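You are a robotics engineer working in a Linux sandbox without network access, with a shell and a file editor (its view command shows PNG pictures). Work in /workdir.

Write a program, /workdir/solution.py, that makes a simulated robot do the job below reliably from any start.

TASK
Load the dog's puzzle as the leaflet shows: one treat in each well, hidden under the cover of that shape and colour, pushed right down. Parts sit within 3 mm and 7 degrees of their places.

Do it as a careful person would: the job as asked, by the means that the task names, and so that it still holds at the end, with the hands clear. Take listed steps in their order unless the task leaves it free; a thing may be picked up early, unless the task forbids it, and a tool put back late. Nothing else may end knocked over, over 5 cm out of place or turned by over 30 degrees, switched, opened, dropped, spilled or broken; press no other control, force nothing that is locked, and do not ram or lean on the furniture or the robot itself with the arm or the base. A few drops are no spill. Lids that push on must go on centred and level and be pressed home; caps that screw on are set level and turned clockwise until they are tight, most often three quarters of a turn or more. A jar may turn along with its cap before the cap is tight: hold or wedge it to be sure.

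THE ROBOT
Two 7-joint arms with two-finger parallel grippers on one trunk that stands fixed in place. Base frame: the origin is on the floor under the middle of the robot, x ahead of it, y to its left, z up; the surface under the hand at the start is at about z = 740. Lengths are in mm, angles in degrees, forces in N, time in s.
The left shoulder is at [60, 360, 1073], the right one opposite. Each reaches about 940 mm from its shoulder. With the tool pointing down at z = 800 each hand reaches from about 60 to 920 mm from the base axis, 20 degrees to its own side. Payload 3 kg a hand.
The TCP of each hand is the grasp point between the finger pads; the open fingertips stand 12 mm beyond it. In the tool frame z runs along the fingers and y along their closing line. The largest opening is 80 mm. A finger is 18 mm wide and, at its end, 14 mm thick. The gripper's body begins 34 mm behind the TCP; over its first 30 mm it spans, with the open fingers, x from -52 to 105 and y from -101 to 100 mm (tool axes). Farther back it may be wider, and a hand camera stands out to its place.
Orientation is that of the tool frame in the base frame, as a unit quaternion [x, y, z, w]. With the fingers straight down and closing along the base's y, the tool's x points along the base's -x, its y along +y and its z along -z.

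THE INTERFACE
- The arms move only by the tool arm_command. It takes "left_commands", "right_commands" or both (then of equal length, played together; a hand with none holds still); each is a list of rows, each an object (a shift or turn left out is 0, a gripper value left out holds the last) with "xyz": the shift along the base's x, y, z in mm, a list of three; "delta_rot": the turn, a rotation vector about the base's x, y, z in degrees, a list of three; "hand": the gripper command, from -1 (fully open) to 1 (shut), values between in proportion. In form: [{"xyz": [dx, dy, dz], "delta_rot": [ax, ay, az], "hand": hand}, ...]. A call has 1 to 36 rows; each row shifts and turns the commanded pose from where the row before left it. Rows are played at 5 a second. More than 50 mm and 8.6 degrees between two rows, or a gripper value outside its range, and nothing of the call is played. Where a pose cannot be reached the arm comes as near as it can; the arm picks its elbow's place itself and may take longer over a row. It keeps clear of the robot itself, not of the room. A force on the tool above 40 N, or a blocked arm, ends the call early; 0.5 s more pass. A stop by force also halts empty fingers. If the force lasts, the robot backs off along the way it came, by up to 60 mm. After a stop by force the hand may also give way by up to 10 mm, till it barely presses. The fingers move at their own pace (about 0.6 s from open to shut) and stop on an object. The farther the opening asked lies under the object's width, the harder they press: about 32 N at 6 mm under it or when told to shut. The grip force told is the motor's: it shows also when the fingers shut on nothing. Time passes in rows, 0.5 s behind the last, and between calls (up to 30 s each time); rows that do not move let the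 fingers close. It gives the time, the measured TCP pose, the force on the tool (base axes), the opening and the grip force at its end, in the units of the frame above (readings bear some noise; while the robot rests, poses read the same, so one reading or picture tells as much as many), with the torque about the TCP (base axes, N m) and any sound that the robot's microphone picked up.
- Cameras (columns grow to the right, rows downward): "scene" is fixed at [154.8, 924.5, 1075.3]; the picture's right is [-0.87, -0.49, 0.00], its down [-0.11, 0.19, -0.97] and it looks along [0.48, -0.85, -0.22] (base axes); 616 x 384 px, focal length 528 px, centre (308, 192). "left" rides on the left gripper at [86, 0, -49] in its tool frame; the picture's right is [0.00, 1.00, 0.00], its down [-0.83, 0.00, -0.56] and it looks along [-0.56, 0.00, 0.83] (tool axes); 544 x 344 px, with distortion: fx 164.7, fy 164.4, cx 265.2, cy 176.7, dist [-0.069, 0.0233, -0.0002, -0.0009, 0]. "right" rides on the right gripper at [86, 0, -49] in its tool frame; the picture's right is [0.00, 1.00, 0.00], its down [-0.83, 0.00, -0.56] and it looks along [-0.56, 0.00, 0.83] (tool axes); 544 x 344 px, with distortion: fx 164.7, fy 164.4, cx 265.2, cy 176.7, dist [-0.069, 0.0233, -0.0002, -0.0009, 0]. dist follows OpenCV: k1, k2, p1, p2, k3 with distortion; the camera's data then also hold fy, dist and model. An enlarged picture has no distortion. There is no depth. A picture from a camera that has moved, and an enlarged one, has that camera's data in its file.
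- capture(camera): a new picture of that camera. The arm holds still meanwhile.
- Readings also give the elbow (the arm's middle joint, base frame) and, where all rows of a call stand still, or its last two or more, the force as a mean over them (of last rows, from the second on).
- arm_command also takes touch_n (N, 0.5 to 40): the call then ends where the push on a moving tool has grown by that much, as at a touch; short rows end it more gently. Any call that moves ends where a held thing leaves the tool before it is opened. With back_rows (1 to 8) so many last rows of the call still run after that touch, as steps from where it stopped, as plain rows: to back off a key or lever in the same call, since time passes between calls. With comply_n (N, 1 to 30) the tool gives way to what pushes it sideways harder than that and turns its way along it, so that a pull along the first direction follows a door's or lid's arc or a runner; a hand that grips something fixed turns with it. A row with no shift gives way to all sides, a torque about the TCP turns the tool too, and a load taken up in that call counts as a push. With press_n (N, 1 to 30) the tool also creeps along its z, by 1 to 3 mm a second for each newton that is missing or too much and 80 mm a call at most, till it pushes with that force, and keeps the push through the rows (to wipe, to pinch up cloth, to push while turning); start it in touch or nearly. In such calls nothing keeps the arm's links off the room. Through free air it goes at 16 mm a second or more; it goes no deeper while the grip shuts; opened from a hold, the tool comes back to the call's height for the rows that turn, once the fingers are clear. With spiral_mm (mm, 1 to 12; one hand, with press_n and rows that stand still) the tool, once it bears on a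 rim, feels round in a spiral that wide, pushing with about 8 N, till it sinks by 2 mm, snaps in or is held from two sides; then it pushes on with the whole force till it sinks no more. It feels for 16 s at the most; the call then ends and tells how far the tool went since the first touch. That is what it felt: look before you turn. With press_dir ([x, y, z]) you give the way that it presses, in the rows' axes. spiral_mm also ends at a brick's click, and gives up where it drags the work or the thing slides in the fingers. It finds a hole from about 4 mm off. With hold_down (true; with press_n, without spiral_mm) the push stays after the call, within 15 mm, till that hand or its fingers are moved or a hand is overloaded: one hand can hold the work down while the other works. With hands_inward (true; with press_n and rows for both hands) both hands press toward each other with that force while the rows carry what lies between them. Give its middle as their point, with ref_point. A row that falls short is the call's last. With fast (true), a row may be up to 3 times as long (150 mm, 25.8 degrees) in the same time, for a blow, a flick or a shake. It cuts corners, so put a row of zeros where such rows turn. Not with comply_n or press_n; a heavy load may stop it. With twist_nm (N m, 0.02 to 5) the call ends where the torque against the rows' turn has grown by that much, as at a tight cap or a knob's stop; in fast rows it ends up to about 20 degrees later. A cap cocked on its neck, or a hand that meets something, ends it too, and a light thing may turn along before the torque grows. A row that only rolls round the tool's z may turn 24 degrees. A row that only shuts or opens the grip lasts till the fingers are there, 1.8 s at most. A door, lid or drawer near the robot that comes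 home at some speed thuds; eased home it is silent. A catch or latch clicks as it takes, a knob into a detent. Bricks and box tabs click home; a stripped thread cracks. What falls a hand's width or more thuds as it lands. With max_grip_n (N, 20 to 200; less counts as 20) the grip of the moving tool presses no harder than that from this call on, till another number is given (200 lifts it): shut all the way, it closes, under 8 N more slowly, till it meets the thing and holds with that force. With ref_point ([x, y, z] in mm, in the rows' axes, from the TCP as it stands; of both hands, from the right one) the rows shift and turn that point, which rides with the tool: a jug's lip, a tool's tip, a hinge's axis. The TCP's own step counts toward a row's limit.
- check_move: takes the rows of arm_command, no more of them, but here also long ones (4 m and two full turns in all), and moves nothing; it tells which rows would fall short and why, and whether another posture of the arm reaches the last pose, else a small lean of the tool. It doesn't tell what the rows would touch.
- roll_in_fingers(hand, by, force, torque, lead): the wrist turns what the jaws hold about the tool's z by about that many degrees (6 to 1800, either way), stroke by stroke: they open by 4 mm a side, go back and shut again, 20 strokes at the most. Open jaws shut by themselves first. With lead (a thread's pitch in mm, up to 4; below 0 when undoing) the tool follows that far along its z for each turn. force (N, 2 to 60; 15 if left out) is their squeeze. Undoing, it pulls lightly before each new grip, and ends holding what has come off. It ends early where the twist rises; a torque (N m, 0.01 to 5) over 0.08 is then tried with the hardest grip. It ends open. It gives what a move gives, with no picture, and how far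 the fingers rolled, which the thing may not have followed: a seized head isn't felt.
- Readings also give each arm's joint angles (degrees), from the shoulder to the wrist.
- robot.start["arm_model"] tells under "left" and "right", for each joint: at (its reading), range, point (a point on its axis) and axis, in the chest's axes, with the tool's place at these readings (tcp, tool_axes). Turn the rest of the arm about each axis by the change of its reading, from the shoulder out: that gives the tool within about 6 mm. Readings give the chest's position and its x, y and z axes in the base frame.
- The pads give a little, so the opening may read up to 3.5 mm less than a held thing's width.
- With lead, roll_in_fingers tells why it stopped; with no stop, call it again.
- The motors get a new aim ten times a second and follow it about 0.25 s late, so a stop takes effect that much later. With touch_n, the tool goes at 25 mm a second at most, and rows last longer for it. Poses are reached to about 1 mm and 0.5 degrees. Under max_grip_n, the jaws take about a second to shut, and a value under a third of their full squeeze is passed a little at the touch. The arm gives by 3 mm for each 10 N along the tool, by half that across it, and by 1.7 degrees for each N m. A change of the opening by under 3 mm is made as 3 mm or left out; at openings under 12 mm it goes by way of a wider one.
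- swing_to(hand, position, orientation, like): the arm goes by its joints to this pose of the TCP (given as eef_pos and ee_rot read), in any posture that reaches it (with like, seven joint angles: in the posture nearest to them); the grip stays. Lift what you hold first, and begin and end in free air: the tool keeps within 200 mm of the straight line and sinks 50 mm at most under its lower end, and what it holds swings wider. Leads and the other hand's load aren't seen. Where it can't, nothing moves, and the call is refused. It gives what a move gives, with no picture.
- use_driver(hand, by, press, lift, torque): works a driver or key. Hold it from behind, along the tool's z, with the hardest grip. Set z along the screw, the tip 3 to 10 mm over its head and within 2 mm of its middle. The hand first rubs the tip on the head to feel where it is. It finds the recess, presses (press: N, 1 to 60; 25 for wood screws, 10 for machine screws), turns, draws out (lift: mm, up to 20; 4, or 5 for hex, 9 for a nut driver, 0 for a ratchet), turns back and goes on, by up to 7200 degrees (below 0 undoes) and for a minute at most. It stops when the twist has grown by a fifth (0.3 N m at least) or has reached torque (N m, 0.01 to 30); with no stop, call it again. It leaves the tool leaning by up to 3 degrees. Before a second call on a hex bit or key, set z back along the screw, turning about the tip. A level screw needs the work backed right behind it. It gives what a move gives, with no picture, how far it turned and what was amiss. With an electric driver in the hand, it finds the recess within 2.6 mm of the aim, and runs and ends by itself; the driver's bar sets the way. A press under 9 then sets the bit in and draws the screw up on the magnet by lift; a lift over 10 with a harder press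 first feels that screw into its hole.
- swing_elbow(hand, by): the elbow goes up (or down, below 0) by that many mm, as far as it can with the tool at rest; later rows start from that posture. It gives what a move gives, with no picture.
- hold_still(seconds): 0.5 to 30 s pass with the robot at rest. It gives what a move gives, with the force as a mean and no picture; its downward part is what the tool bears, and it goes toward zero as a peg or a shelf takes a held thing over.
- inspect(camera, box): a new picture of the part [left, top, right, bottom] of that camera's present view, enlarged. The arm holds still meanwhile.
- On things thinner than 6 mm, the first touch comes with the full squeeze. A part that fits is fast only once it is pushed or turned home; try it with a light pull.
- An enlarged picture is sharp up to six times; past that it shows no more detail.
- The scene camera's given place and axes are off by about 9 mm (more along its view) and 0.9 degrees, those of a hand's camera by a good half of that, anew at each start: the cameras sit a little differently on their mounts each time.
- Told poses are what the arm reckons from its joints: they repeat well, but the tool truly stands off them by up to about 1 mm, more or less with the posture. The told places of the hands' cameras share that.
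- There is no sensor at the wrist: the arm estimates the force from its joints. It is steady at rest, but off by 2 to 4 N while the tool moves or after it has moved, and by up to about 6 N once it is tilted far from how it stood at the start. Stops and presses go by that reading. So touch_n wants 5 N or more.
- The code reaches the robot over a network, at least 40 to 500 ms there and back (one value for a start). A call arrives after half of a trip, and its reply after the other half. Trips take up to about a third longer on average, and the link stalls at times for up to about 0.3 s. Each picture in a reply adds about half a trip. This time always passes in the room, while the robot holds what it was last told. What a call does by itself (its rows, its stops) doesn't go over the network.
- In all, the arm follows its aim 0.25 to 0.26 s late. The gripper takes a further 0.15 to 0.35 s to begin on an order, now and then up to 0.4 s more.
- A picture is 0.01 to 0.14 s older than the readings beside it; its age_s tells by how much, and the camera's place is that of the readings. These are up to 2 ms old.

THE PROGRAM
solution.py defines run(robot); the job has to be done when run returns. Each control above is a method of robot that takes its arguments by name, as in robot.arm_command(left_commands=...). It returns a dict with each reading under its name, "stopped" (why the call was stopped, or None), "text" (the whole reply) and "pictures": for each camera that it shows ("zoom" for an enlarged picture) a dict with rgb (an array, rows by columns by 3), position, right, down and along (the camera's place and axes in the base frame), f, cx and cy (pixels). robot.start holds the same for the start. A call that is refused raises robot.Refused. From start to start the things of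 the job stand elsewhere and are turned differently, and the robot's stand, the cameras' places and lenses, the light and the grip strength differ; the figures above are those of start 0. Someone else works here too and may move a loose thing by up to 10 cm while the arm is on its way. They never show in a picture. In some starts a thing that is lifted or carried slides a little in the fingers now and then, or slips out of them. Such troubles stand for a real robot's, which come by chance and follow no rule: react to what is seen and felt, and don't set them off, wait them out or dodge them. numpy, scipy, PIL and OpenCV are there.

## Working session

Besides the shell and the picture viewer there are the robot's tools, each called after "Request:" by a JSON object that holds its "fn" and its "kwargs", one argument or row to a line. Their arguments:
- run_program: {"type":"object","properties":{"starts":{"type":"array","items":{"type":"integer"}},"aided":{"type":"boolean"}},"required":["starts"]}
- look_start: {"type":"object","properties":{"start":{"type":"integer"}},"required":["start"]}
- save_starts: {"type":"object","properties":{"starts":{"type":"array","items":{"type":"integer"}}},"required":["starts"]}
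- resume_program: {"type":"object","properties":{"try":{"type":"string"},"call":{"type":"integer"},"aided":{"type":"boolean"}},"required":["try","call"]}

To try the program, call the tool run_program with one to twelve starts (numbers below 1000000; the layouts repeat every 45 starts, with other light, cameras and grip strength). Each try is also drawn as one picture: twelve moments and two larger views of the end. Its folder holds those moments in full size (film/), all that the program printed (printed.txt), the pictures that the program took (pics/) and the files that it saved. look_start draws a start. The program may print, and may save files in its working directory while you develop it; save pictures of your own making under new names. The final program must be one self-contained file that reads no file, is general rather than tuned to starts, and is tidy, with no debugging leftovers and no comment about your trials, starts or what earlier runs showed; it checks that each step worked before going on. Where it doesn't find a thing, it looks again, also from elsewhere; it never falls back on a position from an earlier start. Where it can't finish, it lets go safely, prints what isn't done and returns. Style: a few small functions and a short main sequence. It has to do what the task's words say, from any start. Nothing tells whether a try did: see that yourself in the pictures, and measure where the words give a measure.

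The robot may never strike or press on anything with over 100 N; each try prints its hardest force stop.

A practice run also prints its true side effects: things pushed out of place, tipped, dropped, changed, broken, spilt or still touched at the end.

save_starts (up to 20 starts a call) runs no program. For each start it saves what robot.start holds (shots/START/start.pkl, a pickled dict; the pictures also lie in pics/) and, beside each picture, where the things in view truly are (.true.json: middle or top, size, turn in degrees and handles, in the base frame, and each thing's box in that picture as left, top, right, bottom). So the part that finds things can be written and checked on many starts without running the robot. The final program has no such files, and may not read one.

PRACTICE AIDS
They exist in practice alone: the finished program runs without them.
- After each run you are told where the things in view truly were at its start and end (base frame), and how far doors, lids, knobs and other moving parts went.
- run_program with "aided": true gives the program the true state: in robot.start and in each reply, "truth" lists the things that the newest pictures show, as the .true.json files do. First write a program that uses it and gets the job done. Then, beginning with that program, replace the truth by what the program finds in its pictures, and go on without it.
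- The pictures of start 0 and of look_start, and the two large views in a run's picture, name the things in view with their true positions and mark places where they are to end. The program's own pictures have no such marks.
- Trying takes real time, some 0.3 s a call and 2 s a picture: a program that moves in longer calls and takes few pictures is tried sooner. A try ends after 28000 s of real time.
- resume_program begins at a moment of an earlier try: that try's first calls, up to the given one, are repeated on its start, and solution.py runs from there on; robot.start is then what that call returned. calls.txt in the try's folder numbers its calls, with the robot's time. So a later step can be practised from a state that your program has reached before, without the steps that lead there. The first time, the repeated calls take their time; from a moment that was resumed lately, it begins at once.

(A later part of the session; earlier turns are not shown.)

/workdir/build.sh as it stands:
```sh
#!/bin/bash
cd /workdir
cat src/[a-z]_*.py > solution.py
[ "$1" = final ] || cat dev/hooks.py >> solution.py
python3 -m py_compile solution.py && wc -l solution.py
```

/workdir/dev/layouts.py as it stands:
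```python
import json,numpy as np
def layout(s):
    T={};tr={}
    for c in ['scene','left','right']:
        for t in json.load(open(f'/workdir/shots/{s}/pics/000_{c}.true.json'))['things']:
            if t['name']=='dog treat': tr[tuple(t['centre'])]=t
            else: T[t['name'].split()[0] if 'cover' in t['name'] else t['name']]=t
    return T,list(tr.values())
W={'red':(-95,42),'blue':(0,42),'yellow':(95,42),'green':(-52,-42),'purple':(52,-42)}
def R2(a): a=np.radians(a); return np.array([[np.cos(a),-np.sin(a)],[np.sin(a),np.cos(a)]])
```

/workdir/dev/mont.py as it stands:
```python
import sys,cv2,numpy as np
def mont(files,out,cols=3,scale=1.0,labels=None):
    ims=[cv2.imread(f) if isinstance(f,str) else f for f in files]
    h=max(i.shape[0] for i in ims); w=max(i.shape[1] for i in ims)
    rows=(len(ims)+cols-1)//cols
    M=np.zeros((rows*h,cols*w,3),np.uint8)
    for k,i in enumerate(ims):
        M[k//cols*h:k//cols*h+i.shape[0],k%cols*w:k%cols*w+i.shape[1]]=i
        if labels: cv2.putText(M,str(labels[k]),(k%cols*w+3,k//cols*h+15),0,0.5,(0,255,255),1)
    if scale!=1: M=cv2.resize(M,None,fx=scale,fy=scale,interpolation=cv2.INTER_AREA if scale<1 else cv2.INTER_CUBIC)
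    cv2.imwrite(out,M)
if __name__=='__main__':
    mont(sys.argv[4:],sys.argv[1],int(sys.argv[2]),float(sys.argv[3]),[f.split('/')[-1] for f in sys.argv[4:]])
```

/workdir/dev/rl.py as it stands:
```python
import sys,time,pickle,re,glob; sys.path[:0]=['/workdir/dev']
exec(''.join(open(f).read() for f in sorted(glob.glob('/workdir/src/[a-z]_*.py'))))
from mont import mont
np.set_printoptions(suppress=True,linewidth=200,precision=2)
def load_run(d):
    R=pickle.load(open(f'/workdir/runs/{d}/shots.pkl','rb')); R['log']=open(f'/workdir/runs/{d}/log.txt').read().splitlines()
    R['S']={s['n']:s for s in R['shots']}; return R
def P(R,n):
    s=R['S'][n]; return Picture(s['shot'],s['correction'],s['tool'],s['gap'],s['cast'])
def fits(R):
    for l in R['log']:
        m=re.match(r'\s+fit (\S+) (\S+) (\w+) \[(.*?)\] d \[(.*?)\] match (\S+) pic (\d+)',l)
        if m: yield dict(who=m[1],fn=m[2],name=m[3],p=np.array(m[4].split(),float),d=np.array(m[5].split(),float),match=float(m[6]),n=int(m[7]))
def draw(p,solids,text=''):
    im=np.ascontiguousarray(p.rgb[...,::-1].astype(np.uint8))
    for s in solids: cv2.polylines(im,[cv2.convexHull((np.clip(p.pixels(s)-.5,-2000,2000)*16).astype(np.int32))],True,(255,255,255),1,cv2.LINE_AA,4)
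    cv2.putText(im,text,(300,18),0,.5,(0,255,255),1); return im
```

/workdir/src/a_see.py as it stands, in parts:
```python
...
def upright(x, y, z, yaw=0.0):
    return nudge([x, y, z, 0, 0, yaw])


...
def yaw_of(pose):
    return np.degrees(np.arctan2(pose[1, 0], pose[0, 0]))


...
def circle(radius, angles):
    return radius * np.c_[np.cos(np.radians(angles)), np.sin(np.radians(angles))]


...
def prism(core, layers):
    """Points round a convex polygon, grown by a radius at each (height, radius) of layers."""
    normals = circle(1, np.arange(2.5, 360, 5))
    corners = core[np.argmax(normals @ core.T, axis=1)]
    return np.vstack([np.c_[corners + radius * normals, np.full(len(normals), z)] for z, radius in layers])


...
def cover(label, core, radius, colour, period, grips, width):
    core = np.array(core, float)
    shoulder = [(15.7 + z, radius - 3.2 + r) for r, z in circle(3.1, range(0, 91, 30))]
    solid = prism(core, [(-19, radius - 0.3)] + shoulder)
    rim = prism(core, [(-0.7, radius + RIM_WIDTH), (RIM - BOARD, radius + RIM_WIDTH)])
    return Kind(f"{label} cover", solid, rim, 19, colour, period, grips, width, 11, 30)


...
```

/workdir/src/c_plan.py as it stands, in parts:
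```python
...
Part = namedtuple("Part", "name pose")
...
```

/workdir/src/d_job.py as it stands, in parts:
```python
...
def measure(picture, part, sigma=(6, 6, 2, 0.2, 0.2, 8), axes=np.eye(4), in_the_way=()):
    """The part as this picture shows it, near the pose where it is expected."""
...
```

```bash
cd /workdir; nproc; free -g | head -2; ls runs; ls dev; cat dev/t4.py; cat dev/t_plan.py; cat runs/010_start3/log.txt | sed -n 1,400p | grep -v "^  [LR] " | head -120
```

```text
2
               total        used        free      shared  buff/cache   available
Mem:               3           0           3           0           0           3
002_start1
004_start0
005_start3
006_start3
007_start3
008_start1
008_start10
008_start14
008_start15
008_start20
008_start25
008_start30
008_start34
008_start35
008_start38
008_start5
008_start9
009_start0
009_start3
010_start0
010_start3
bundle.py
c2.py
cal.pkl
check.py
col.py
data.py
fit0.py
geo.py
hooks.py
layouts.py
lib0.py
m.png
mont.py
rl.py
summ.py
t2.py
t3.py
t4.py
t_none.py
t_plan.py
t_rim.py
t_see.py
t_spot.py
t_treat.py
v1.py
from rl import *
CORE={'red':np.zeros((1,2)),'blue':17*SQUARE,'yellow':circle(20.8,np.arange(0,360,60)),'purple':ARCH,'green':np.array([[8.,0],[-8,0]])}
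RAD={'red':21.5,'blue':3,'yellow':3,'purple':3,'green':19.5}
for d in ['010_start0','010_start3']:
    R=load_run(d); F=[f for f in fits(R) if f['who']=='remeasure' and f['name']!='treat']
    for f,g in zip(F,F[1:]):
        if g['n']!=f['n']+1 or R['S'][g['n']]['tool'][2,3]>800: continue
        n=f['name']; ps=[P(R,f['n']),P(R,g['n'])]; v=f['p']+f['d']; pose=upright(v[0],v[1],759,v[3]); r=RAD[n]
        def sol(x): return prism(CORE[n],[(-19,r+x[4]-1-x[6]),(-18+x[6],r+x[4])]+[(15.7+x[7]+z,r-3.1+x[5]+q) for q,z in circle(3.1,range(0,91,30))])
        def scene(x): return [moved(p.from_base@pose@upright(*x[:4]),sol(x)) for p in ps]
        x,m,vis=solve([(p,n,glare(p,Part(n,pose))) for p in ps],scene,[5,5,1,3,1,1,1,1],[6,4,2,1.5,1,1])
        print(d,f['n'],n,x[:4],'foot r, top r, chamfer-1, top',x[4:],m)
import sys,time,pickle; sys.path[:0]=['dev']
from layouts import layout
exec(''.join(open(f'src/{f}.py').read() for f in ['a_see','b_arm','c_plan']))
np.set_printoptions(suppress=True,linewidth=200,precision=1)
class Rb: pass
def scene_of(s):
    r=Rb(); r.start=pickle.load(open(f'shots/{s}/start.pkl','rb')); sc=Scene(r); T,tr=layout(s); b=T['puzzle board']
    sc.board=upright(*b['centre'][:2],BOARD,b['yaw'])
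    sc.loose=[Part(k,upright(*T[k]['centre'],T[k]['yaw'])) for k in WELLS]+[Part('treat',upright(*t['centre'],t['yaw'])) for t in tr]
    LF={5:(877,243,0),9:(943,276,2),10:(826,129,-2),20:(868,192,0),30:(832,378,-4)}
    if 'puzzle leaflet' in T: l=T['puzzle leaflet']; sc.leaflets=[upright(*l['centre'][:2],TABLE,l['yaw']+90)@upright(-96.5,0,0)]
    elif s in LF: sc.leaflets=[upright(*LF[s][:2],TABLE,LF[s][2])]
    sc.clutter=np.linalg.norm(GRID-T['feeder']['centre'][:2],axis=-1)<75
    sc.bare=(GRID[...,0]>320)&(GRID[...,1]<min(t['centre'][1] for t in tr)-40)&(GRID[...,1]>-400)
    return sc
if __name__=='__main__':
  for s in map(int,sys.argv[1:]) if sys.argv[1:] else range(40):
    sc=scene_of(s); o=''; t0=time.time()
    for name,well in STEPS:
        seat=sc.seat(name,well); c=[p for p in sc.loose if p.name==name]
        if not c: sc.loaded.add((name,well)); continue
        part=min(c,key=lambda p:apart(p.pose,seat))
        for k in range(3):
            try: r=plan(sc,part,seat)
            except Setback as e: o+=f' {name}:NONE'; sc.loose=[p for p in sc.loose if p is not part]; break
            sc.loose=[p for p in sc.loose if p is not part]
            direct=apart(r.goal,seat)<1
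            if name!='treat' or r.cost>3 or not direct: o+=f' {name[0]}:{r.arm.name[0].upper()}{tuple(r.grip[1:]) if r.grip.lean else ""}{"" if direct else ">"+str(r.goal[:2,3])}({r.cost:.1f})'
            if direct: break
            part=Part(name,r.goal); sc.loose.append(part)
        sc.loaded.add((name,well))
    print(s,o,round(time.time()-t0,1))
recover 
   wide 1
   wide 2
   wide 3
   wide 4
calibrate [ 4.7 -1.4  0. ] [553.8  73.5 770.   -8.1   0. ] 0.9139966273187183
calibrate [-1.1  5.2 -1.5] [552.6  73.1 770.   -7.8   0. ] 0.9724999999999999
find_parts 
   wide 11
   standing red [454. 132. 789.   0.   0.] -> [456.1 137.  789.   -3.3   0. ] match 0.25 pic 12
   standing red [ 655. -162.  759.    0.    0.] -> [ 655.6 -158.7  759.     7.2    0. ] match 0.95 pic 13
   standing blue [550. 123. 789.   0.   0.] -> [547.3 125.3 789.   -7.6   0. ] match 0.36 pic 14
   standing blue [ 727. -219.  759.    0.    0.] -> [ 722.5 -215.7  759.    17.1    0. ] match 0.88 pic 15
   standing yellow [ 472. -150.  759.    0.    0.] -> [ 473.6 -145.4  759.    31.3    0. ] match 1.00 pic 16
   standing purple [697. -96. 759.   0.   0.] -> [700.3 -90.7 759.   -7.1   0. ] match 1.00 pic 17
   standing green [490.  51. 789.   0.   0.] -> [490.2  55.9 789.   23.9   0. ] match 0.28 pic 18
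   standing green [ 805. -384.  759.    0.    0.] -> [ 793.5 -365.3  758.9  -35.2    0. ] match 0.33 pic 19
   standing green [ 520. -231.  759.    0.    0.] -> [ 516.1 -249.4  759.    92.8    0. ] match 1.00 pic 20
   standing treat [574. 282. 753.   0.   0.] -> [572.3 283.  753.   98.3   0. ] match 0.88 pic 21
   standing treat [637. 300. 753.   0.   0.] -> [634.9 299.9 753.   16.8   0. ] match 1.00 pic 22
   standing treat [562. 333. 753.   0.   0.] -> [558.8 333.3 753.    5.6   0. ] match 0.95 pic 23
   standing treat [625. 351. 753.   0.   0.] -> [621.5 350.1 753.   21.8   0. ] match 0.80 pic 24
   standing treat [694. 342. 753.   0.   0.] -> [690.8 341.9 753.    5.6   0. ] match 1.00 pic 25
load ('treat', 'red')
 plan treat [572.3 283.  753.   98.3   0. ] left Grip(turn=180, lean=0, skew=0, shift=0) goal [464.1 126.6 779.   82.2   0. ] cost 0.5
   fit remeasure measure treat [572.3 283.  753.   98.3   0. ] d [0.3 1.1 0.4 0.4 0. ] match 0.90 pic 26
   fit remeasure measure treat [572.6 284.2 753.4  98.7   0. ] d [ 0.4 -0.1  0.4  0.   0. ] match 0.85 pic 27
   fit bring_over measure treat [464.2 126.5 846.3  82.5   0.2] d [-0.4 -0.8 -0.6  0.   0. ] match 1.00 pic 28
   fit seat_seen measure_well red [464.1 126.6 770.   -7.8   0. ] d [0.2 0.  0.5 0.  0. ] match 1.00 pic 28
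lower (array([464.3, 126.7, 779.5,  82.2,   0. ]), array([464.7, 127.3, 794.6, -97.8,  -0.3]))
   fit put_treat measure_well red [464.1 126.6 770.   -7.8   0. ] d [ 0.2 -0.   0.4  0.   0. ] match 0.99 pic 29
   fit put_treat measure treat [464.3 126.7 779.5  82.2   0. ] d [ 0.   0.1 -0.  -0.9  0. ] match 0.71 pic 29
load ('treat', 'blue')
 plan treat [634.9 299.9 753.   16.8   0. ] left Grip(turn=270, lean=0, skew=0, shift=0) goal [558.2 113.7 779.   -7.8   0. ] cost 0.5
   fit remeasure measure treat [634.9 299.9 753.   16.8   0. ] d [0.3 1.3 0.5 0.2 0. ] match 1.00 pic 30
   fit remeasure measure treat [635.3 301.2 753.5  17.    0. ] d [0.2 0.1 0.3 0.1 0. ] match 1.00 pic 31
   fit bring_over measure treat [558.6 114.  845.3  -7.9   0.3] d [-0.4 -0.6 -0.4  0.   0.3] match 1.00 pic 32
   fit seat_seen measure_well blue [558.2 113.7 770.   -7.8   0. ] d [ 0.3  0.4  0.4 -0.   0. ] match 1.00 pic 32
lower (array([558.5, 114.1, 779.4,  -7.8,   0. ]), array([558.9, 114.6, 794.3, -97.8,  -0.5]))
   fit put_treat measure_well blue [558.2 113.7 770.   -7.8   0. ] d [ 0.3  0.4  0.4 -0.   0. ] match 0.97 pic 33
   fit put_treat measure treat [558.5 114.1 779.4  -7.8   0. ] d [ 0.   0.3 -0.  -0.3 -0. ] match 0.69 pic 33
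load ('treat', 'yellow')
 plan treat [690.8 341.9 753.    5.6   0. ] left Grip(turn=270, lean=0, skew=0, shift=0) goal [652.3 100.8 779.   -7.8   0. ] cost 0.6
   fit remeasure measure treat [690.8 341.9 753.    5.6   0. ] d [ 0.7  1.6  0.5 -0.3  0. ] match 1.00 pic 34
   fit remeasure measure treat [691.4 343.5 753.5   5.4   0. ] d [ 0.1 -0.4 -0.1 -0.   0. ] match 0.97 pic 35
   fit bring_over measure treat [652.1 100.9 846.   -7.9   0.1] d [-0.7 -1.6 -0.9  0.   0.2] match 1.00 pic 36
   fit seat_seen measure_well yellow [652.3 100.8 770.   -7.8   0. ] d [ 0.3  0.5  0.4 -0.   0. ] match 1.00 pic 36
lower (array([652.7, 101.3, 779.4,  -7.8,   0. ]), array([653.3, 102.8, 794.8, -97.9,  -0.2]))
   fit put_treat measure_well yellow [652.3 100.8 770.   -7.8   0. ] d [ 0.3  0.5  0.5 -0.   0. ] match 1.00 pic 37
   fit put_treat measure treat [652.7 101.3 779.4  -7.8   0. ] d [ 0.1 -0.2  0.   0.1 -0. ] match 0.99 pic 37
load ('treat', 'purple')
 plan treat [558.8 333.3 753.    5.6   0. ] left Grip(turn=270, lean=0, skew=0, shift=0) goal [598.6  25.9 779.   -7.8   0. ] cost 0.7
   fit remeasure measure treat [558.8 333.3 753.    5.6   0. ] d [ 0.4  1.2  0.4 -0.4  0. ] match 0.84 pic 38
   fit remeasure measure treat [559.1 334.5 753.5   5.1   0. ] d [ 0.3 -0.   0.2 -0.1  0. ] match 0.65 pic 39
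   fit bring_over measure treat [598.5  26.3 845.5  -7.7   0.4] d [-0.3 -1.4 -0.3  0.   0.2] match 1.00 pic 40
   fit seat_seen measure_well purple [598.6  25.9 770.   -7.8   0. ] d [0.5 0.9 0.3 0.  0. ] match 1.00 pic 40
lower (array([599.1,  26.8, 779.3,  -7.8,   0. ]), array([599.5,  28.1, 794. , -97.8,  -0.4]))
   fit put_treat measure_well purple [598.6  25.9 770.   -7.8   0. ] d [0.4 0.8 0.3 0.  0. ] match 1.00 pic 41
   fit put_treat measure treat [599.1  26.8 779.3  -7.8   0. ] d [-0.4  0.3 -0.  -0.  -0. ] match 0.65 pic 41
load ('treat', 'green')
 plan treat [621.5 350.1 753.   21.8   0. ] left Grip(turn=270, lean=0, skew=0, shift=0) goal [495.5  39.5 779.   -7.8   0. ] cost 0.8
   fit remeasure measure treat [621.5 350.1 753.   21.8   0. ] d [0.3 1.  0.4 0.5 0. ] match 0.71 pic 42
   fit remeasure measure treat [621.8 351.2 753.4  22.3   0. ] d [ 0.4  0.3  0.2  0.2 -0. ] match 0.62 pic 43
   fit bring_over measure treat [495.4  39.  845.3  -7.9   0.3] d [-0.5 -0.8 -0.6  0.   0.1] match 1.00 pic 44
   fit seat_seen measure_well green [495.5  39.5 770.   -7.8   0. ] d [0.2 0.  0.2 0.  0. ] match 1.00 pic 44
lower (array([495.7,  39.6, 779.2,  -7.8,   0. ]), array([496.2,  40.3, 794.4, -97.8,  -0.4]))
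   fit put_treat measure_well green [495.5  39.5 770.   -7.8   0. ] d [0.4 0.2 0.3 0.  0. ] match 1.00 pic 45
   fit put_treat measure treat [495.7  39.6 779.2  -7.8   0. ] d [ 0.5  0.3 -0.  -0.3 -0. ] match 0.74 pic 45
load ('red', 'red')
 plan red [ 655.6 -158.7  759.     7.2    0. ] right Grip(turn=90, lean=0, skew=0, shift=0) goal [464.1 126.6 789.   -7.8   0. ] cost 0.8
   fit remeasure measure red [ 655.6 -158.7  759.     7.2    0. ] d [ 2.3  4.  -0.5  0.4  0. ] match 0.90 pic 46
   fit remeasure measure red [ 657.9 -154.7  758.4    7.6    0. ] d [-0.3  0.9  0.8  0.   0. ] match 0.53 pic 47
SETBACK the red cover is not where it was expected pic 47
recover 
find_parts 
   wide 48
   standing red [ 655. -162.  759.    0.    0.] -> [ 655.5 -158.9  759.     4.3    0. ] match 0.94 pic 49
   standing blue [ 727. -219.  759.    0.    0.] -> [ 722.4 -215.9  759.    17.1    0. ] match 0.89 pic 50
   standing yellow [ 469. -150.  759.    0.    0.] -> [ 473.6 -145.5  759.    31.2    0. ] match 1.00 pic 51
   standing purple [703. -93. 759.   0.   0.] -> [700.3 -90.9 758.9  -7.6   0. ] match 1.00 pic 52
   standing green [ 805. -384.  759.    0.    0.] -> [ 793.  -365.2  758.9  -35.4    0. ] match 0.33 pic 53
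   standing green [ 520. -231.  759.    0.    0.] -> [ 516.1 -249.5  759.    92.7    0. ] match 1.00 pic 54
load ('red', 'red')
 plan red [ 655.5 -158.9  759.     4.3    0. ] right Grip(turn=90, lean=0, skew=0, shift=0) goal [464.1 126.6 789.   -7.8   0. ] cost 0.8
   fit remeasure measure red [ 655.5 -158.9  759.     4.3    0. ] d [ 2.5  4.4 -0.7  0.   0. ] match 0.93 pic 55
   fit remeasure measure red [ 658.  -154.5  758.3    4.3    0. ] d [-0.1  0.7  0.8 -0.1  0. ] match 0.60 pic 56
   fit bring_over measure red [464.7 126.3 849.2  -7.9   0. ] d [0.6 0.3 1.1 0.  0.6] match 0.60 pic 57
   fit seat_seen measure_well red [464.1 126.6 770.   -7.8   0. ] d [ 1.  -0.2  0.2  0.   0. ] match 0.97 pic 57
   fit load put_cover treat [464.1 126.6 779.   -7.8   0. ] d [ 1.3  1.5  0.1 -1.1  0. ] match 0.81 pic 57
lower (array([465.1, 126.4, 789.2,  -7.8,   0. ]), array([464.5, 126. , 799.1,  82.2,   0.6]))
push_home 
load ('blue', 'blue')
 plan blue [ 722.4 -215.9  759.    17.1    0. ] right Grip(turn=90, lean=0, skew=0, shift=0) goal [558.2 113.7 789.   -7.8   0. ] cost 0.9
   fit remeasure measure blue [ 722.4 -215.9  759.    17.1    0. ] d [2.4 3.6 0.3 0.4 0. ] match 1.00 pic 58
   fit remeasure measure blue [ 724.8 -212.3  759.3   17.4    0. ] d [ 0.3  0.6  0.3 -1.7  0. ] match 0.71 pic 59
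   fit bring_over measure blue [557.8 113.4 849.   -7.4   0.1] d [0.5 0.1 0.6 0.2 0.1] match 0.60 pic 60
   fit seat_seen measure_well blue [558.2 113.7 770.   -7.8   0. ] d [ 1.2 -0.3  0.1 -0.2  0. ] match 0.97 pic 60
   fit load put_cover treat [558.2 113.7 779.   -7.8   0. ] d [ 1.4  1.8 -0.1 -0.3  0. ] match 1.00 pic 60
lower (array([559.4, 113.5, 789.1,  -8. ,   0. ]), array([558.8, 113.3, 799.5,  81.8,   0.3]))
push_home 
load ('yellow', 'yellow')
 plan yellow [ 473.6 -145.5  759.    31.2    0. ] left Grip(turn=240, lean=0, skew=0, shift=0) goal [652.3 100.8 789.   52.2   0. ] cost 0.7
   fit remeasure measure yellow [ 473.6 -145.5  759.    31.2    0. ] d [2.  3.1 0.5 0.7 0. ] match 1.00 pic 61
   fit remeasure measure yellow [ 475.6 -142.4  759.4   31.9    0. ] d [-0.  -0.3 -0.2 -0.1 -0. ] match 0.93 pic 62
   fit bring_over measure yellow [652.8 100.4 849.4  52.2   0.3] d [-0.1 -0.4 -0.4 -0.  -0.1] match 0.84 pic 63
   fit seat_seen measure_well yellow [652.3 100.8 770.   -7.8   0. ] d [ 0.3  0.2 -0.   0.   0. ] match 1.00 pic 63
   fit load put_cover treat [652.3 100.8 779.   -7.8   0. ] d [0.6 0.1 0.  0.1 0. ] match 1.00 pic 63
lower (array([652.6, 101. , 789. ,  52.2,   0. ]), array([652.7, 101.5, 800.3, -67.8,   0.4]))
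push_home 
load ('purple', 'purple')
 plan purple [700.3 -90.9 758.9  -7.6   0. ] right Grip(turn=90, lean=0, skew=0, shift=0) goal [598.6  25.9 789.   -7.8   0. ] cost 0.3
   fit remeasure measure purple [700.3 -90.9 758.9  -7.6   0. ] d [ 2.6  3.2 -0.5  0.   0. ] match 1.00 pic 64
   fit remeasure measure purple [702.9 -87.7 758.5  -7.6   0. ] d [-0.1  0.8  0.8  0.1 -0. ] match 0.69 pic 65
   fit bring_over measure purple [598.7  26.4 848.1  -7.9   0.2] d [ 0.1 -0.5  0.8  0.   0. ] match 0.46 pic 66
SETBACK the purple cover is not where it was expected pic 66
recover 
   fit bring_over measure purple [ 370.1 -105.2  849.4   -7.9    0.5] d [ 0.1 -0.4  0.8 -0.1  0.2] match 0.69 pic 67
lower (array([ 370. , -105. ,  759. ,   -7.9,    0. ]), array([ 369.9, -104.6,  769.2,   82.2,    0.2]))
find_parts 
   wide 68
```

View /workdir/start0/pics/000_scene.png

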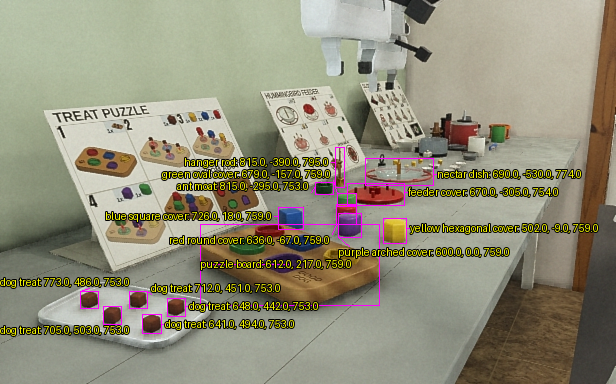

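```bash
cd /workdir; python3 - <<'E'
s=open('src/a_see.py').read()
s=s.replace("""    shoulder = [(15.7 + z, radius - 3.2 + r) for r, z in circle(3.1, range(0, 91, 30))]
    solid = prism(core, [(-19, radius - 0.3)] + shoulder)
""","""    shoulder = [(15.8 + z, radius - 3.25 + r) for r, z in circle(3.1, range(0, 91, 30))]
    solid = prism(core, [(-19, radius - 1.5), (-17.85, radius - 0.35)] + shoulder)
""")
open('src/a_see.py','w').write(s)
E
cat > dev/t5.py <<'E'
from rl import *
for d in ['010_start0','010_start3']:
    R=load_run(d)
    for f in fits(R):
        if f['who'] in('remeasure','bring_over') and f['name']!='treat':
            p=P(R,f['n']); v=f['p']; pose=upright(*v[:4])
            try:
                if f['who']=='remeasure': kw={}
                else: kw=dict(sigma=(4,.7,3,.7,4,1),axes=p.tool)
                ms=[]
                _f=fit
                def ff(*a,**k):
                    o=_f(*a,**k); ms.append(o[1]); return o
                measure.__globals__['fit']=ff
                try: out=measure(p,Part(f['name'],pose),**kw).pose
                finally: measure.__globals__['fit']=_f
                print(d,f['n'],f['who'],f['name'],v[:3],'old',f['d'][:4],f['match'],'new',np.r_[out[:3,3]-v[:3],yaw_of(out)-v[3]],'%.2f'%ms[-1])
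            except Setback as e: print(d,f['n'],f['who'],f['name'],'FAIL',ms)
E
cd dev; python3 t5.py
```

```text
010_start0 44 remeasure red [636.  -65.2 759. ] old [ 1.3 -1.4 -0.5  0. ] 1.0 new [ 1.29 -0.89 -0.    0.53] 1.00
010_start0 45 remeasure red [637.4 -66.6 758.5] old [ 0.4 -0.8  0.6 -0.3] 0.81 new [ 0.33 -0.65 -0.36 -0.58] 1.00
010_start0 46 bring_over red [691.4 149.9 848.9] old [ 0.6 -0.1 -0.4  0. ] 0.57 new [ 0.77 -0.04 -2.15  0.02] 0.70
010_start0 47 remeasure blue [726.   20.2 759. ] old [-0.7 -1.2 -0.2 -0.3] 1.0 new [-0.99 -1.78  0.35 -0.31] 1.00
010_start0 48 remeasure blue [725.3  18.9 758.7] old [ 0.5  0.7  0.4 -0.2] 0.69 new [ 0.11  0.12  0.28 -0.06] 1.00
010_start0 49 bring_over blue [601.  179.2 849.5] old [-0.9 -1.  -2.8 -0.2] 0.43 new [-1.04 -0.69 -4.92  0.27] 0.66
010_start0 50 bring_over blue [ 279.7 -117.2  849.2] old [-0.8 -0.7  1.1 -0.2] 0.69 new [-1.03 -1.06  0.4  -0.1 ] 1.00
010_start0 64 remeasure blue [ 281.2 -117.1  759. ] old [-1.5  0.2 -0.1 -0.6] 1.0 new [-1.66 -0.41  0.47 -0.64] 1.00
010_start0 65 remeasure blue [ 279.7 -117.   758.9] old [ 0.3  0.7  0.2 -0.4] 0.62 new [ 0.07  0.12  0.02 -0.27] 1.00
010_start0 66 bring_over blue [601.2 179.6 848.8] old [-1.  -0.8 -2.6 -0.4] 0.43 new [-1.22 -0.18 -5.1   0.18] 0.66
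010_start0 67 bring_over blue [ 280.2 -116.6  849.1] old [-0.9  0.1  0.9 -0.3] 0.86 new [-1.39 -0.56  0.71 -0.29] 1.00
010_start0 79 remeasure blue [ 280.  -117.9  759. ] old [-0.1  0.2 -0.1  0.7] 1.0 new [-0.33 -0.43  0.52  0.7 ] 1.00
010_start0 80 remeasure blue [ 279.9 -117.8  758.9] old [ 0.6  0.5  0.  -0.9] 0.67 new [ 0.07 -0.1   0.   -0.21] 1.00
010_start0 81 bring_over blue [601.7 179.5 849.3] old [-0.6 -0.2 -3.1 -0.2] 0.42 new [-0.66  0.63 -6.75  0.28] 0.69
010_start0 82 bring_over blue [ 280.6 -116.9  848.4] old [-0.3  0.9  0.2 -0.2] 0.64 new [-0.83  0.3  -0.03 -0.16] 1.00
010_start0 96 remeasure blue [ 281.4 -118.7  759. ] old [-1.6  0.4 -0.1 -0.3] 1.0 new [-1.75 -0.16  0.53 -0.35] 1.00
010_start0 97 remeasure blue [ 279.8 -118.3  759. ] old [ 0.3  0.4 -0.2 -0.6] 0.65 new [-0.02 -0.18 -0.4  -0.28] 1.00
010_start0 98 bring_over blue [601.1 179.4 848.5] old [-0.9 -1.  -2.5 -0.2] 0.47 new [-1.   -0.8  -4.12  0.3 ] 0.66
010_start0 99 bring_over blue [ 279.9 -116.5  849.6] old [-0.8 -0.4  1.  -0.2] 0.86 new [-1.08 -0.66  0.35 -0.18] 1.00
010_start0 112 remeasure blue [ 281.6 -117.4  759. ] old [-1.9 -0.1 -0.2 -0.6] 1.0 new [-2.1  -0.68  0.43 -0.62] 1.00
010_start0 113 remeasure blue [ 279.7 -117.5  758.9] old [ 0.5  0.7 -0.2 -0.6] 0.63 new [ 0.15  0.03 -0.27 -0.33] 1.00
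010_start0 114 bring_over blue [600.6 180.  849.2] old [-1.1 -0.5 -2.2 -0.4] 0.32 new [-1.29  0.16 -6.17 -0.04] 0.60
010_start0 115 bring_over blue [ 279.1 -116.   849.4] old [-0.5  0.4  1.4 -0.2] 0.83 new [-0.77  0.07  0.79 -0.14] 1.00
010_start3 46 remeasure red [ 655.6 -158.7  759. ] old [ 2.3  4.  -0.5  0.4] 0.9 new [ 2.32  3.36 -0.06  0.14] 0.90
010_start3 47 remeasure red [ 657.9 -154.7  758.4] old [-0.3  0.9  0.8  0. ] 0.53 new [-0.7   1.91 -1.55 -0.74] 0.77
010_start3 55 remeasure red [ 655.5 -158.9  759. ] old [ 2.5  4.4 -0.7  0. ] 0.93 new [ 2.5   3.79 -0.2  -0.37] 0.91
010_start3 56 remeasure red [ 658.  -154.5  758.3] old [-0.1  0.7  0.8 -0.1] 0.6 new [-0.5   1.59 -1.41 -0.17] 0.95
010_start3 57 bring_over red [464.7 126.3 849.2] old [0.6 0.3 1.1 0. ] 0.6 new [ 0.53 -0.31  0.47 -0.02] 0.77
010_start3 58 remeasure blue [ 722.4 -215.9  759. ] old [2.4 3.6 0.3 0.4] 1.0 new [2.6  2.96 0.93 0.38] 1.00
010_start3 59 remeasure blue [ 724.8 -212.3  759.3] old [ 0.3  0.6  0.3 -1.7] 0.71 new [ 0.14 -0.05  0.02 -0.17] 0.97
010_start3 60 bring_over blue [557.8 113.4 849. ] old [0.5 0.1 0.6 0.2] 0.6 new [ 0.53 -0.16 -0.38  0.21] 0.68
010_start3 61 remeasure yellow [ 473.6 -145.5  759. ] old [2.  3.1 0.5 0.7] 1.0 new [1.95 3.65 1.1  0.64] 1.00
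010_start3 62 remeasure yellow [ 475.6 -142.4  759.4] old [-0.  -0.3 -0.2 -0.1] 0.93 new [-0.09  0.55  0.08 -0.1 ] 1.00
010_start3 63 bring_over yellow [652.8 100.4 849.4] old [-0.1 -0.4 -0.4 -0. ] 0.84 new [-0.65  0.46 -0.01  0.12] 0.73
010_start3 64 remeasure purple [700.3 -90.9 758.9] old [ 2.6  3.2 -0.5  0. ] 1.0 new [2.53 2.58 0.1  0.13] 1.00
010_start3 65 remeasure purple [702.9 -87.7 758.5] old [-0.1  0.8  0.8  0.1] 0.69 new [-0.04  0.26  0.33 -0.29] 0.97
010_start3 66 bring_over purple [598.7  26.4 848.1] old [ 0.1 -0.5  0.8  0. ] 0.46 new [-0.01 -0.76 -0.84  0.08] 0.68
010_start3 67 bring_over purple [ 370.1 -105.2  849.4] old [ 0.1 -0.4  0.8 -0.1] 0.69 new [-0.01 -0.68 -0.01 -0.05] 1.00
010_start3 79 remeasure purple [ 369.6 -104.3  759. ] old [ 1.  -0.7 -0.2  0.1] 1.0 new [ 0.84 -1.31  0.35  0.06] 1.00
010_start3 80 remeasure purple [ 370.6 -105.1  758.8] old [ 0.3  1.   0.6 -0.3] 0.72 new [0.01 0.6  0.06 0.15] 1.00
010_start3 81 bring_over purple [597.7  25.7 848.6] old [0.5 0.5 1.3 0.2] 0.56 new [0.49 0.28 0.38 0.29] 0.68
010_start3 82 remeasure green [ 515.9 -248.8  759. ] old [ 1.8  2.9 -0.2  1. ] 1.0 new [1.84 3.35 0.35 1.04] 1.00
010_start3 83 remeasure green [ 517.8 -245.9  758.9] old [ 0.5 -0.3  0.3  0.2] 0.99 new [ 0.22  0.93  1.05 -0.47] 0.97
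010_start3 84 bring_over green [495.8  40.4 849. ] old [-0.3 -0.1  0.7  0. ] 0.78 new [-1.04 -0.14  0.88  0.07] 0.74
```

```bash
cd /workdir; ./build.sh; cat dev/summ.py | head -40; ls runs/010_start3 | grep -v "^o"; cat runs/010_start3/printed.txt
```

```text
1024 solution.py
import json,glob,pickle,numpy as np
for s in range(45):
    try: st=pickle.load(open(f'shots/{s}/start.pkl','rb'))
    except: continue
    T={}
    tr=set()
    for c in ['scene','left','right']:
        for t in json.load(open(f'shots/{s}/pics/000_{c}.true.json'))['things']:
            if t['name']=='dog treat': tr.add(tuple(t['centre'])+(t['yaw'],)+tuple(t['size']))
            else: T[t['name']]=t
    out=f'{s} L{st["left_eef_pos"]} R{st["right_eef_pos"]} cam{st["pictures"]["scene"]["position"]}\n'
    for k in sorted(T):
        t=T[k]
        if 'cover' in k and 'feeder' not in k or 'puzzle' in k or 'treat' in k:
            out+=f'   {k[:12]} {[int(x) for x in t["centre"]]} {t["yaw"]:.0f} {[int(x) for x in t["size"]]};'
    out+=f'\n    treats {len(tr)}; others: '+', '.join(k for k in T if not('cover' in k and 'feeder' not in k or 'puzzle' in k or 'treat' in k))
    print(out)
calls.txt
film
film.png
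log.txt
pics
printed.txt
shots.pkl
solution.py
Looking again: the red cover is not where it was expected.
Looking again: the purple cover is not where it was expected.
```

Request:
{"fn": "run_program", "kwargs": {
  "starts": [0,1,4,5,9,11]
}}

```text
start 0: the program ran to its end; ended at 394 s after 217 calls; force stops 0; side effects: none; picture: runs/011_start0/film.png
truly, at the start (base frame, mm): puzzle board middle [612.0, 217.0, 759.0], turned 162.0 degrees; dog treat middle [641.0, 494.0, 753.0], turned -92.0 degrees; red round cover middle [636.0, -67.0, 759.0], turned -1.0 degrees; dog treat middle [648.0, 442.0, 753.0], turned -89.0 degrees; blue square cover middle [726.0, 18.0, 759.0], turned 60.0 degrees; dog treat middle [705.0, 503.0, 753.0], turned -75.0 degrees; yellow hexagonal cover middle [502.0, -9.0, 759.0], turned 42.0 degrees; dog treat middle [712.0, 451.0, 753.0], turned -80.0 degrees; green oval cover middle [679.0, -157.0, 759.0], turned 91.0 degrees; dog treat middle [773.0, 486.0, 753.0], turned -92.0 degrees; purple arched cover middle [600.0, 0.0, 759.0], turned -2.0 degrees; feeder cover middle [670.0, -305.0, 754.0], turned -90.0 degrees; ant moat middle [815.0, -295.0, 753.0], turned -90.0 degrees; hanger rod middle [815.0, -390.0, 795.0], turned 90.0 degrees; nectar dish middle [690.0, -530.0, 774.0], turned -90.0 degrees
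truly, at the end (base frame, mm): puzzle board middle [612.0, 217.0, 759.0], turned 162.0 degrees; dog treat middle [508.0, 209.0, 779.0], turned -109.0 degrees; red round cover middle [691.0, 149.0, 789.0], turned 8.0 degrees; blue square cover middle [601.0, 179.0, 789.0], turned 72.0 degrees; dog treat middle [575.0, 272.0, 779.0], turned -109.0 degrees; yellow hexagonal cover middle [510.0, 209.0, 789.0], turned 42.0 degrees; green oval cover middle [675.0, 240.0, 789.0], turned 161.0 degrees; dog treat middle [674.0, 240.0, 779.0], turned -109.0 degrees; purple arched cover middle [576.0, 272.0, 789.0], turned 162.0 degrees; nectar dish middle [690.0, -530.0, 774.0], turned -90.0 degrees; feeder flower middle [585.0, -765.0, 746.0], turned -67.0 degrees; feeder flower middle [655.0, -695.0, 746.0], turned -21.0 degrees
Looking again: the left arm was stopped: stopped in row 5 (left hand): the force on the tool changed by as much as was asked; the commanded pose now lies on the row's line, as far along as the tool got.

start 1: the program ran to its end; ended at 918 s after 628 calls; force stops 0; side effects: none; picture: runs/011_start1/film.png
truly, at the start (base frame, mm): puzzle board middle [688.0, 156.0, 759.0], turned -1.0 degrees; dog treat middle [662.0, 396.0, 753.0], turned -97.0 degrees; red round cover middle [834.0, -193.0, 759.0], turned -139.0 degrees; dog treat middle [664.0, 344.0, 753.0], turned -94.0 degrees; blue square cover middle [854.0, -26.0, 759.0], turned 88.0 degrees; dog treat middle [727.0, 399.0, 753.0], turned -80.0 degrees; yellow hexagonal cover middle [613.0, -51.0, 759.0], turned 82.0 degrees; dog treat middle [729.0, 347.0, 753.0], turned -86.0 degrees; green oval cover middle [626.0, -187.0, 759.0], turned -121.0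 degrees; dog treat middle [793.0, 375.0, 753.0], turned -97.0 degrees; purple arched cover middle [699.0, -34.0, 759.0], turned -154.0 degrees; feeder cover middle [720.0, -355.0, 754.0], turned -90.0 degrees; treat plate middle [728.0, 373.0, 746.0], turned -88.0 degrees; ant moat middle [865.0, -345.0, 753.0], turned -90.0 degrees; hanger rod middle [865.0, -440.0, 795.0], turned 90.0 degrees; puzzle leaflet middle [1026.0, 91.0, 873.0], turned -96.0 degrees
truly, at the end (base frame, mm): puzzle board middle [688.0, 156.0, 759.0], turned -1.0 degrees; dog treat middle [662.0, 396.0, 753.0], turned -97.0 degrees; red round cover middle [834.0, -193.0, 759.0], turned -139.0 degrees; dog treat middle [664.0, 344.0, 753.0], turned -94.0 degrees; blue square cover middle [854.0, -26.0, 759.0], turned 88.0 degrees; dog treat middle [727.0, 399.0, 753.0], turned -80.0 degrees; yellow hexagonal cover middle [613.0, -51.0, 759.0], turned 82.0 degrees; dog treat middle [729.0, 347.0, 753.0], turned -86.0 degrees; green oval cover middle [626.0, -187.0, 759.0], turned -121.0 degrees; dog treat middle [793.0, 375.0, 753.0], turned -97.0 degrees; purple arched cover middle [699.0, -34.0, 759.0], turned -154.0 degrees
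Looking again: there is no way to grip the treat.
Looking again: there is no way to grip the treat.
Looking again: there is no way to grip the treat.
Looking again: there is no way to grip the treat.
Looking again: there is no way to grip the treat.
Looking again: there is no way to grip the treat.
Looking again: there is no way to grip the treat.
Looking again: there is no way to grip the treat.
Looking again: there is no way to grip the treat.
Looking again: there is no way to grip the treat.
Looking again: there is no way to grip the treat.
Looking again: there is no way to grip the treat.
Looking again: there is no way to grip the treat.
Looking again: there is no way to grip the treat.
Looking again: there is no way to grip the treat.
Looking again: there is no way to grip the treat.
Looking again: there is no way to grip the treat.
Looking again: there is no way to grip the treat.
Looking again: there is no way to grip the treat.
Looking again: there is no way to grip the treat.
Looking again: there is no way to grip the treat.
Looking again: there is no way to grip the treat.
Not done: the treat is not in the red well.
Not done: the treat is not in the blue well.
Not done: the treat is not in the yellow well.
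Not done: the treat is not in the purple well.
Not done: the treat is not in the green well.
Not done: the red cover is not in the red well.
Not done: the blue cover is not in the blue well.
Not done: the yellow cover is not in the yellow well.
Not done: the purple cover is not in the purple well.
Not done: the green cover is not in the green well.

start 4: the program ran to its end; ended at 1021 s after 728 calls; force stops 0; side effects: none; picture: runs/011_start4/film.png
truly, at the start (base frame, mm): puzzle board middle [671.0, 195.0, 759.0], turned 177.0 degrees; dog treat middle [585.0, 450.0, 753.0], turned -93.0 degrees; red round cover middle [740.0, -147.0, 759.0], turned -69.0 degrees; dog treat middle [592.0, 399.0, 753.0], turned -89.0 degrees; blue square cover middle [851.0, -54.0, 759.0], turned 65.0 degrees; dog treat middle [650.0, 458.0, 753.0], turned -76.0 degrees; yellow hexagonal cover middle [584.0, 6.0, 759.0], turned 2.0 degrees; dog treat middle [656.0, 406.0, 753.0], turned -81.0 degrees; green oval cover middle [662.0, -58.0, 759.0], turned 5.0 degrees; dog treat middle [718.0, 440.0, 753.0], turned -93.0 degrees; purple arched cover middle [712.0, 6.0, 759.0], turned 178.0 degrees; feeder cover middle [720.0, -305.0, 754.0], turned -90.0 degrees; treat plate middle [653.0, 432.0, 746.0], turned -83.0 degrees; ant moat middle [865.0, -295.0, 753.0], turned -90.0 degrees; hanger rod middle [865.0, -390.0, 795.0], turned 90.0 degrees; nectar dish middle [740.0, -530.0, 774.0], turned -90.0 degrees
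truly, at the end (base frame, mm): puzzle board middle [671.0, 195.0, 759.0], turned 177.0 degrees; dog treat middle [585.0, 450.0, 753.0], turned -93.0 degrees; red round cover middle [740.0, -147.0, 759.0], turned -69.0 degrees; dog treat middle [592.0, 399.0, 753.0], turned -89.0 degrees; blue square cover middle [851.0, -54.0, 759.0], turned 65.0 degrees; dog treat middle [650.0, 458.0, 753.0], turned -76.0 degrees; yellow hexagonal cover middle [584.0, 6.0, 759.0], turned 2.0 degrees; dog treat middle [656.0, 406.0, 753.0], turned -81.0 degrees; green oval cover middle [662.0, -58.0, 759.0], turned 5.0 degrees; dog treat middle [718.0, 440.0, 753.0], turned -93.0 degrees; purple arched cover middle [712.0, 6.0, 759.0], turned 178.0 degrees; treat plate middle [653.0, 432.0, 746.0], turned -83.0 degrees
Looking again: there is no way to grip the treat.
Looking again: there is no way to grip the treat.
Looking again: there is no way to grip the treat.
Looking again: there is no way to grip the treat.
Looking again: there is no way to grip the treat.
Looking again: there is no way to grip the treat.
Looking again: there is no way to grip the treat.
Looking again: there is no way to grip the treat.
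Looking again: there is no way to grip the treat.
Looking again: there is no way to grip the treat.
Looking again: there is no way to grip the treat.
Looking again: there is no way to grip the treat.
Looking again: there is no way to grip the treat.
Looking again: there is no way to grip the treat.
Looking again: there is no way to grip the treat.
Looking again: there is no way to grip the treat.
Looking again: there is no way to grip the treat.
Looking again: there is no way to grip the treat.
Looking again: there is no way to grip the treat.
Looking again: there is no way to grip the treat.
Looking again: there is no way to grip the treat.
Looking again: there is no way to grip the treat.
Not done: the treat is not in the red well.
Not done: the treat is not in the blue well.
Not done: the treat is not in the yellow well.
Not done: the treat is not in the purple well.
Not done: the treat is not in the green well.
Not done: the red cover is not in the red well.
Not done: the blue cover is not in the blue well.
Not done: the yellow cover is not in the yellow well.
Not done: the purple cover is not in the purple well.
Not done: the green cover is not in the green well.

start 5: the program ran to its end; ended at 960 s after 612 calls; force stops 0; side effects: none; picture: runs/011_start5/film.png
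truly, at the start (base frame, mm): puzzle board middle [664.0, 169.0, 759.0], turned -8.0 degrees; dog treat middle [629.0, 452.0, 753.0], turned -102.0 degrees; red round cover middle [575.0, -224.0, 759.0], turned 163.0 degrees; dog treat middle [627.0, 400.0, 753.0], turned -98.0 degrees; blue square cover middle [752.0, -70.0, 759.0], turned 104.0 degrees; dog treat middle [694.0, 450.0, 753.0], turned -84.0 degrees; yellow hexagonal cover middle [681.0, -55.0, 759.0], turned -30.0 degrees; dog treat middle [692.0, 398.0, 753.0], turned -90.0 degrees; green oval cover middle [435.0, -100.0, 759.0], turned 82.0 degrees; dog treat middle [758.0, 422.0, 753.0], turned -101.0 degrees; purple arched cover middle [816.0, 11.0, 759.0], turned -168.0 degrees; feeder cover middle [670.0, -355.0, 754.0], turned -90.0 degrees; ant moat middle [815.0, -345.0, 753.0], turned -90.0 degrees; hanger rod middle [815.0, -440.0, 795.0], turned 90.0 degrees; nectar dish middle [690.0, -580.0, 774.0], turned -90.0 degrees; treat plate middle [693.0, 424.0, 746.0], turned -92.0 degrees
truly, at the end (base frame, mm): puzzle board middle [664.0, 169.0, 759.0], turned -8.0 degrees; dog treat middle [605.0, 135.0, 779.0], turned -98.0 degrees; red round cover middle [575.0, 222.0, 789.0], turned 155.0 degrees; blue square cover middle [670.0, 208.0, 789.0], turned 82.0 degrees; dog treat middle [710.0, 122.0, 779.0], turned -98.0 degrees; yellow hexagonal cover middle [705.0, -211.0, 761.0], turned -180.0 degrees; green oval cover middle [435.0, -100.0, 759.0], turned 82.0 degrees; dog treat middle [762.0, 195.0, 779.0], turned -98.0 degrees; purple arched cover middle [816.0, 11.0, 759.0], turned -168.0 degrees; nectar dish middle [690.0, -580.0, 774.0], turned -90.0 degrees; feeder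 cover middle [670.0, -355.0, 754.0], turned -90.0 degrees; treat plate middle [693.0, 424.0, 746.0], turned -92.0 degrees
Looking again: the left arm was stopped: stopped in row 5 (left hand): the held thing left the tool; the commanded pose is now the measured one.
Looking again: the yellow cover slipped out of the fingers.
Looking again: no yellow cover was found.
Looking again: no yellow cover was found.
Looking again: no yellow cover was found.
Looking again: no yellow cover was found.
Looking again: no yellow cover was found.
Looking again: no yellow cover was found.
Looking again: no yellow cover was found.
Looking again: no yellow cover was found.
Looking again: no yellow cover was found.
Looking again: no yellow cover was found.
Looking again: no yellow cover was found.
Looking again: no yellow cover was found.
Looking again: no yellow cover was found.
Not done: the yellow cover is not in the yellow well.
Not done: the purple cover is not in the purple well.
Not done: the green cover is not in the green well.

start 9: the program ran to its end; ended at 1653 s after 1185 calls; force stops 1, the hardest at 40 N; side effects: none; picture: runs/011_start9/film.png
truly, at the start (base frame, mm): puzzle board middle [572.0, 262.0, 759.0], turned -5.0 degrees; dog treat middle [585.0, 518.0, 753.0], turned -76.0 degrees; red round cover middle [739.0, -61.0, 759.0], turned 168.0 degrees; dog treat middle [606.0, 471.0, 753.0], turned -73.0 degrees; blue square cover middle [862.0, 51.0, 759.0], turned 143.0 degrees; dog treat middle [645.0, 544.0, 753.0], turned -59.0 degrees; yellow hexagonal cover middle [642.0, 85.0, 759.0], turned -161.0 degrees; dog treat middle [666.0, 497.0, 753.0], turned -64.0 degrees; green oval cover middle [663.0, -37.0, 759.0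], turned -148.0 degrees; dog treat middle [715.0, 547.0, 753.0], turned -76.0 degrees; purple arched cover middle [763.0, 100.0, 759.0], turned -112.0 degrees; feeder cover middle [720.0, -255.0, 754.0], turned -90.0 degrees; ant moat middle [865.0, -245.0, 753.0], turned -90.0 degrees; hanger rod middle [865.0, -340.0, 795.0], turned 90.0 degrees; nectar dish middle [740.0, -480.0, 774.0], turned -90.0 degrees; treat plate middle [655.0, 521.0, 746.0], turned -66.0 degrees
truly, at the end (base frame, mm): puzzle board middle [572.0, 262.0, 759.0], turned -5.0 degrees; dog treat middle [671.0, 295.0, 779.0], turned -95.0 degrees; red round cover middle [739.0, -61.0, 759.0], turned 168.0 degrees; dog treat middle [481.0, 311.0, 779.0], turned -95.0 degrees; blue square cover middle [862.0, 51.0, 759.0], turned 143.0 degrees; dog treat middle [645.0, 544.0, 753.0], turned -59.0 degrees; yellow hexagonal cover middle [642.0, 85.0, 759.0], turned -161.0 degrees; dog treat middle [576.0, 303.0, 779.0], turned -95.0 degrees; green oval cover middle [663.0, -37.0, 759.0], turned -148.0 degrees; dog treat middle [715.0, 547.0, 753.0], turned -76.0 degrees; purple arched cover middle [763.0, 100.0, 759.0], turned -112.0 degrees; treat plate middle [655.0, 521.0, 746.0], turned -66.0 degrees; feeder flower middle [635.0, -715.0, 746.0], turned -67.0 degrees
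Looking again: there is no way to grip the treat.
Looking again: there is no way to grip the treat.
Looking again: there is no way to grip the treat.
Looking again: there is no way to grip the treat.
Looking again: there is no way to grip the treat.
Looking again: there is no way to grip the treat.
Looking again: there is no way to grip the treat.
Looking again: there is no way to grip the treat.
Looking again: there is no way to grip the treat.
Looking again: there is no way to grip the treat.
Looking again: there is no way to grip the treat.
Looking again: there is no way to grip the treat.
Looking again: there is no way to grip the treat.
Looking again: there is no way to grip the treat.
Looking again: there is no way to grip the treat.
Looking again: there is no way to grip the treat.
Looking again: there is no way to grip the treat.
Looking again: there is no way to grip the treat.
Looking again: there is no way to grip the treat.
Not done: the treat is not in the purple well.
Not done: the treat is not in the green well.
Not done: the red cover is not in the red well.
Not done: the blue cover is not in the blue well.
Not done: the yellow cover is not in the yellow well.
Not done: the purple cover is not in the purple well.
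Not done: the green cover is not in the green well.

start 11: the program ran to its end; ended at 1045 s after 823 calls; force stops 0; side effects: none; picture: runs/011_start11/film.png
truly, at the start (base frame, mm): puzzle board middle [708.0, 194.0, 759.0], turned -160.0 degrees; dog treat middle [672.0, 453.0, 753.0], turned -82.0 degrees; red round cover middle [885.0, -87.0, 759.0], turned -100.0 degrees; dog treat middle [688.0, 403.0, 753.0], turned -78.0 degrees; blue square cover middle [779.0, 3.0, 759.0], turned -114.0 degrees; dog treat middle [734.0, 473.0, 753.0], turned -65.0 degrees; yellow hexagonal cover middle [564.0, -63.0, 759.0], turned 150.0 degrees; dog treat middle [750.0, 423.0, 753.0], turned -70.0 degrees; green oval cover middle [618.0, -135.0, 759.0], turned -1.0 degrees; dog treat middle [804.0, 468.0, 753.0], turned -82.0 degrees; purple arched cover middle [688.0, -26.0, 759.0], turned -138.0 degrees; feeder cover middle [720.0, -305.0, 754.0], turned -90.0 degrees
truly, at the end (base frame, mm): puzzle board middle [708.0, 194.0, 759.0], turned -160.0 degrees; dog treat middle [672.0, 453.0, 753.0], turned -82.0 degrees; red round cover middle [885.0, -87.0, 759.0], turned -100.0 degrees; dog treat middle [688.0, 403.0, 753.0], turned -78.0 degrees; blue square cover middle [779.0, 3.0, 759.0], turned -114.0 degrees; dog treat middle [734.0, 473.0, 753.0], turned -65.0 degrees; yellow hexagonal cover middle [564.0, -63.0, 759.0], turned 150.0 degrees; dog treat middle [750.0, 423.0, 753.0], turned -70.0 degrees; green oval cover middle [618.0, -135.0, 759.0], turned -1.0 degrees; dog treat middle [804.0, 468.0, 753.0], turned -82.0 degrees; purple arched cover middle [688.0, -26.0, 759.0], turned -138.0 degrees
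Looking again: there is no way to grip the treat.
Looking again: there is no way to grip the treat.
Looking again: there is no way to grip the treat.
Looking again: there is no way to grip the treat.
Looking again: there is no way to grip the treat.
Looking again: there is no way to grip the treat.
Looking again: there is no way to grip the treat.
Looking again: there is no way to grip the treat.
Looking again: there is no way to grip the treat.
Looking again: there is no way to grip the treat.
Looking again: there is no way to grip the treat.
Looking again: there is no way to grip the treat.
Looking again: there is no way to grip the treat.
Looking again: there is no way to grip the treat.
Looking again: there is no way to grip the treat.
Looking again: there is no way to grip the treat.
Looking again: there is no way to grip the treat.
Looking again: there is no way to grip the treat.
Looking again: there is no way to grip the treat.
Looking again: there is no way to grip the treat.
Looking again: there is no way to grip the treat.
Looking again: there is no way to grip the treat.
Not done: the treat is not in the red well.
Not done: the treat is not in the blue well.
Not done: the treat is not in the yellow well.
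Not done: the treat is not in the purple well.
Not done: the treat is not in the green well.
Not done: the red cover is not in the red well.
Not done: the blue cover is not in the blue well.
Not done: the yellow cover is not in the yellow well.
Not done: the purple cover is not in the purple well.
Not done: the green cover is not in the green well.
```

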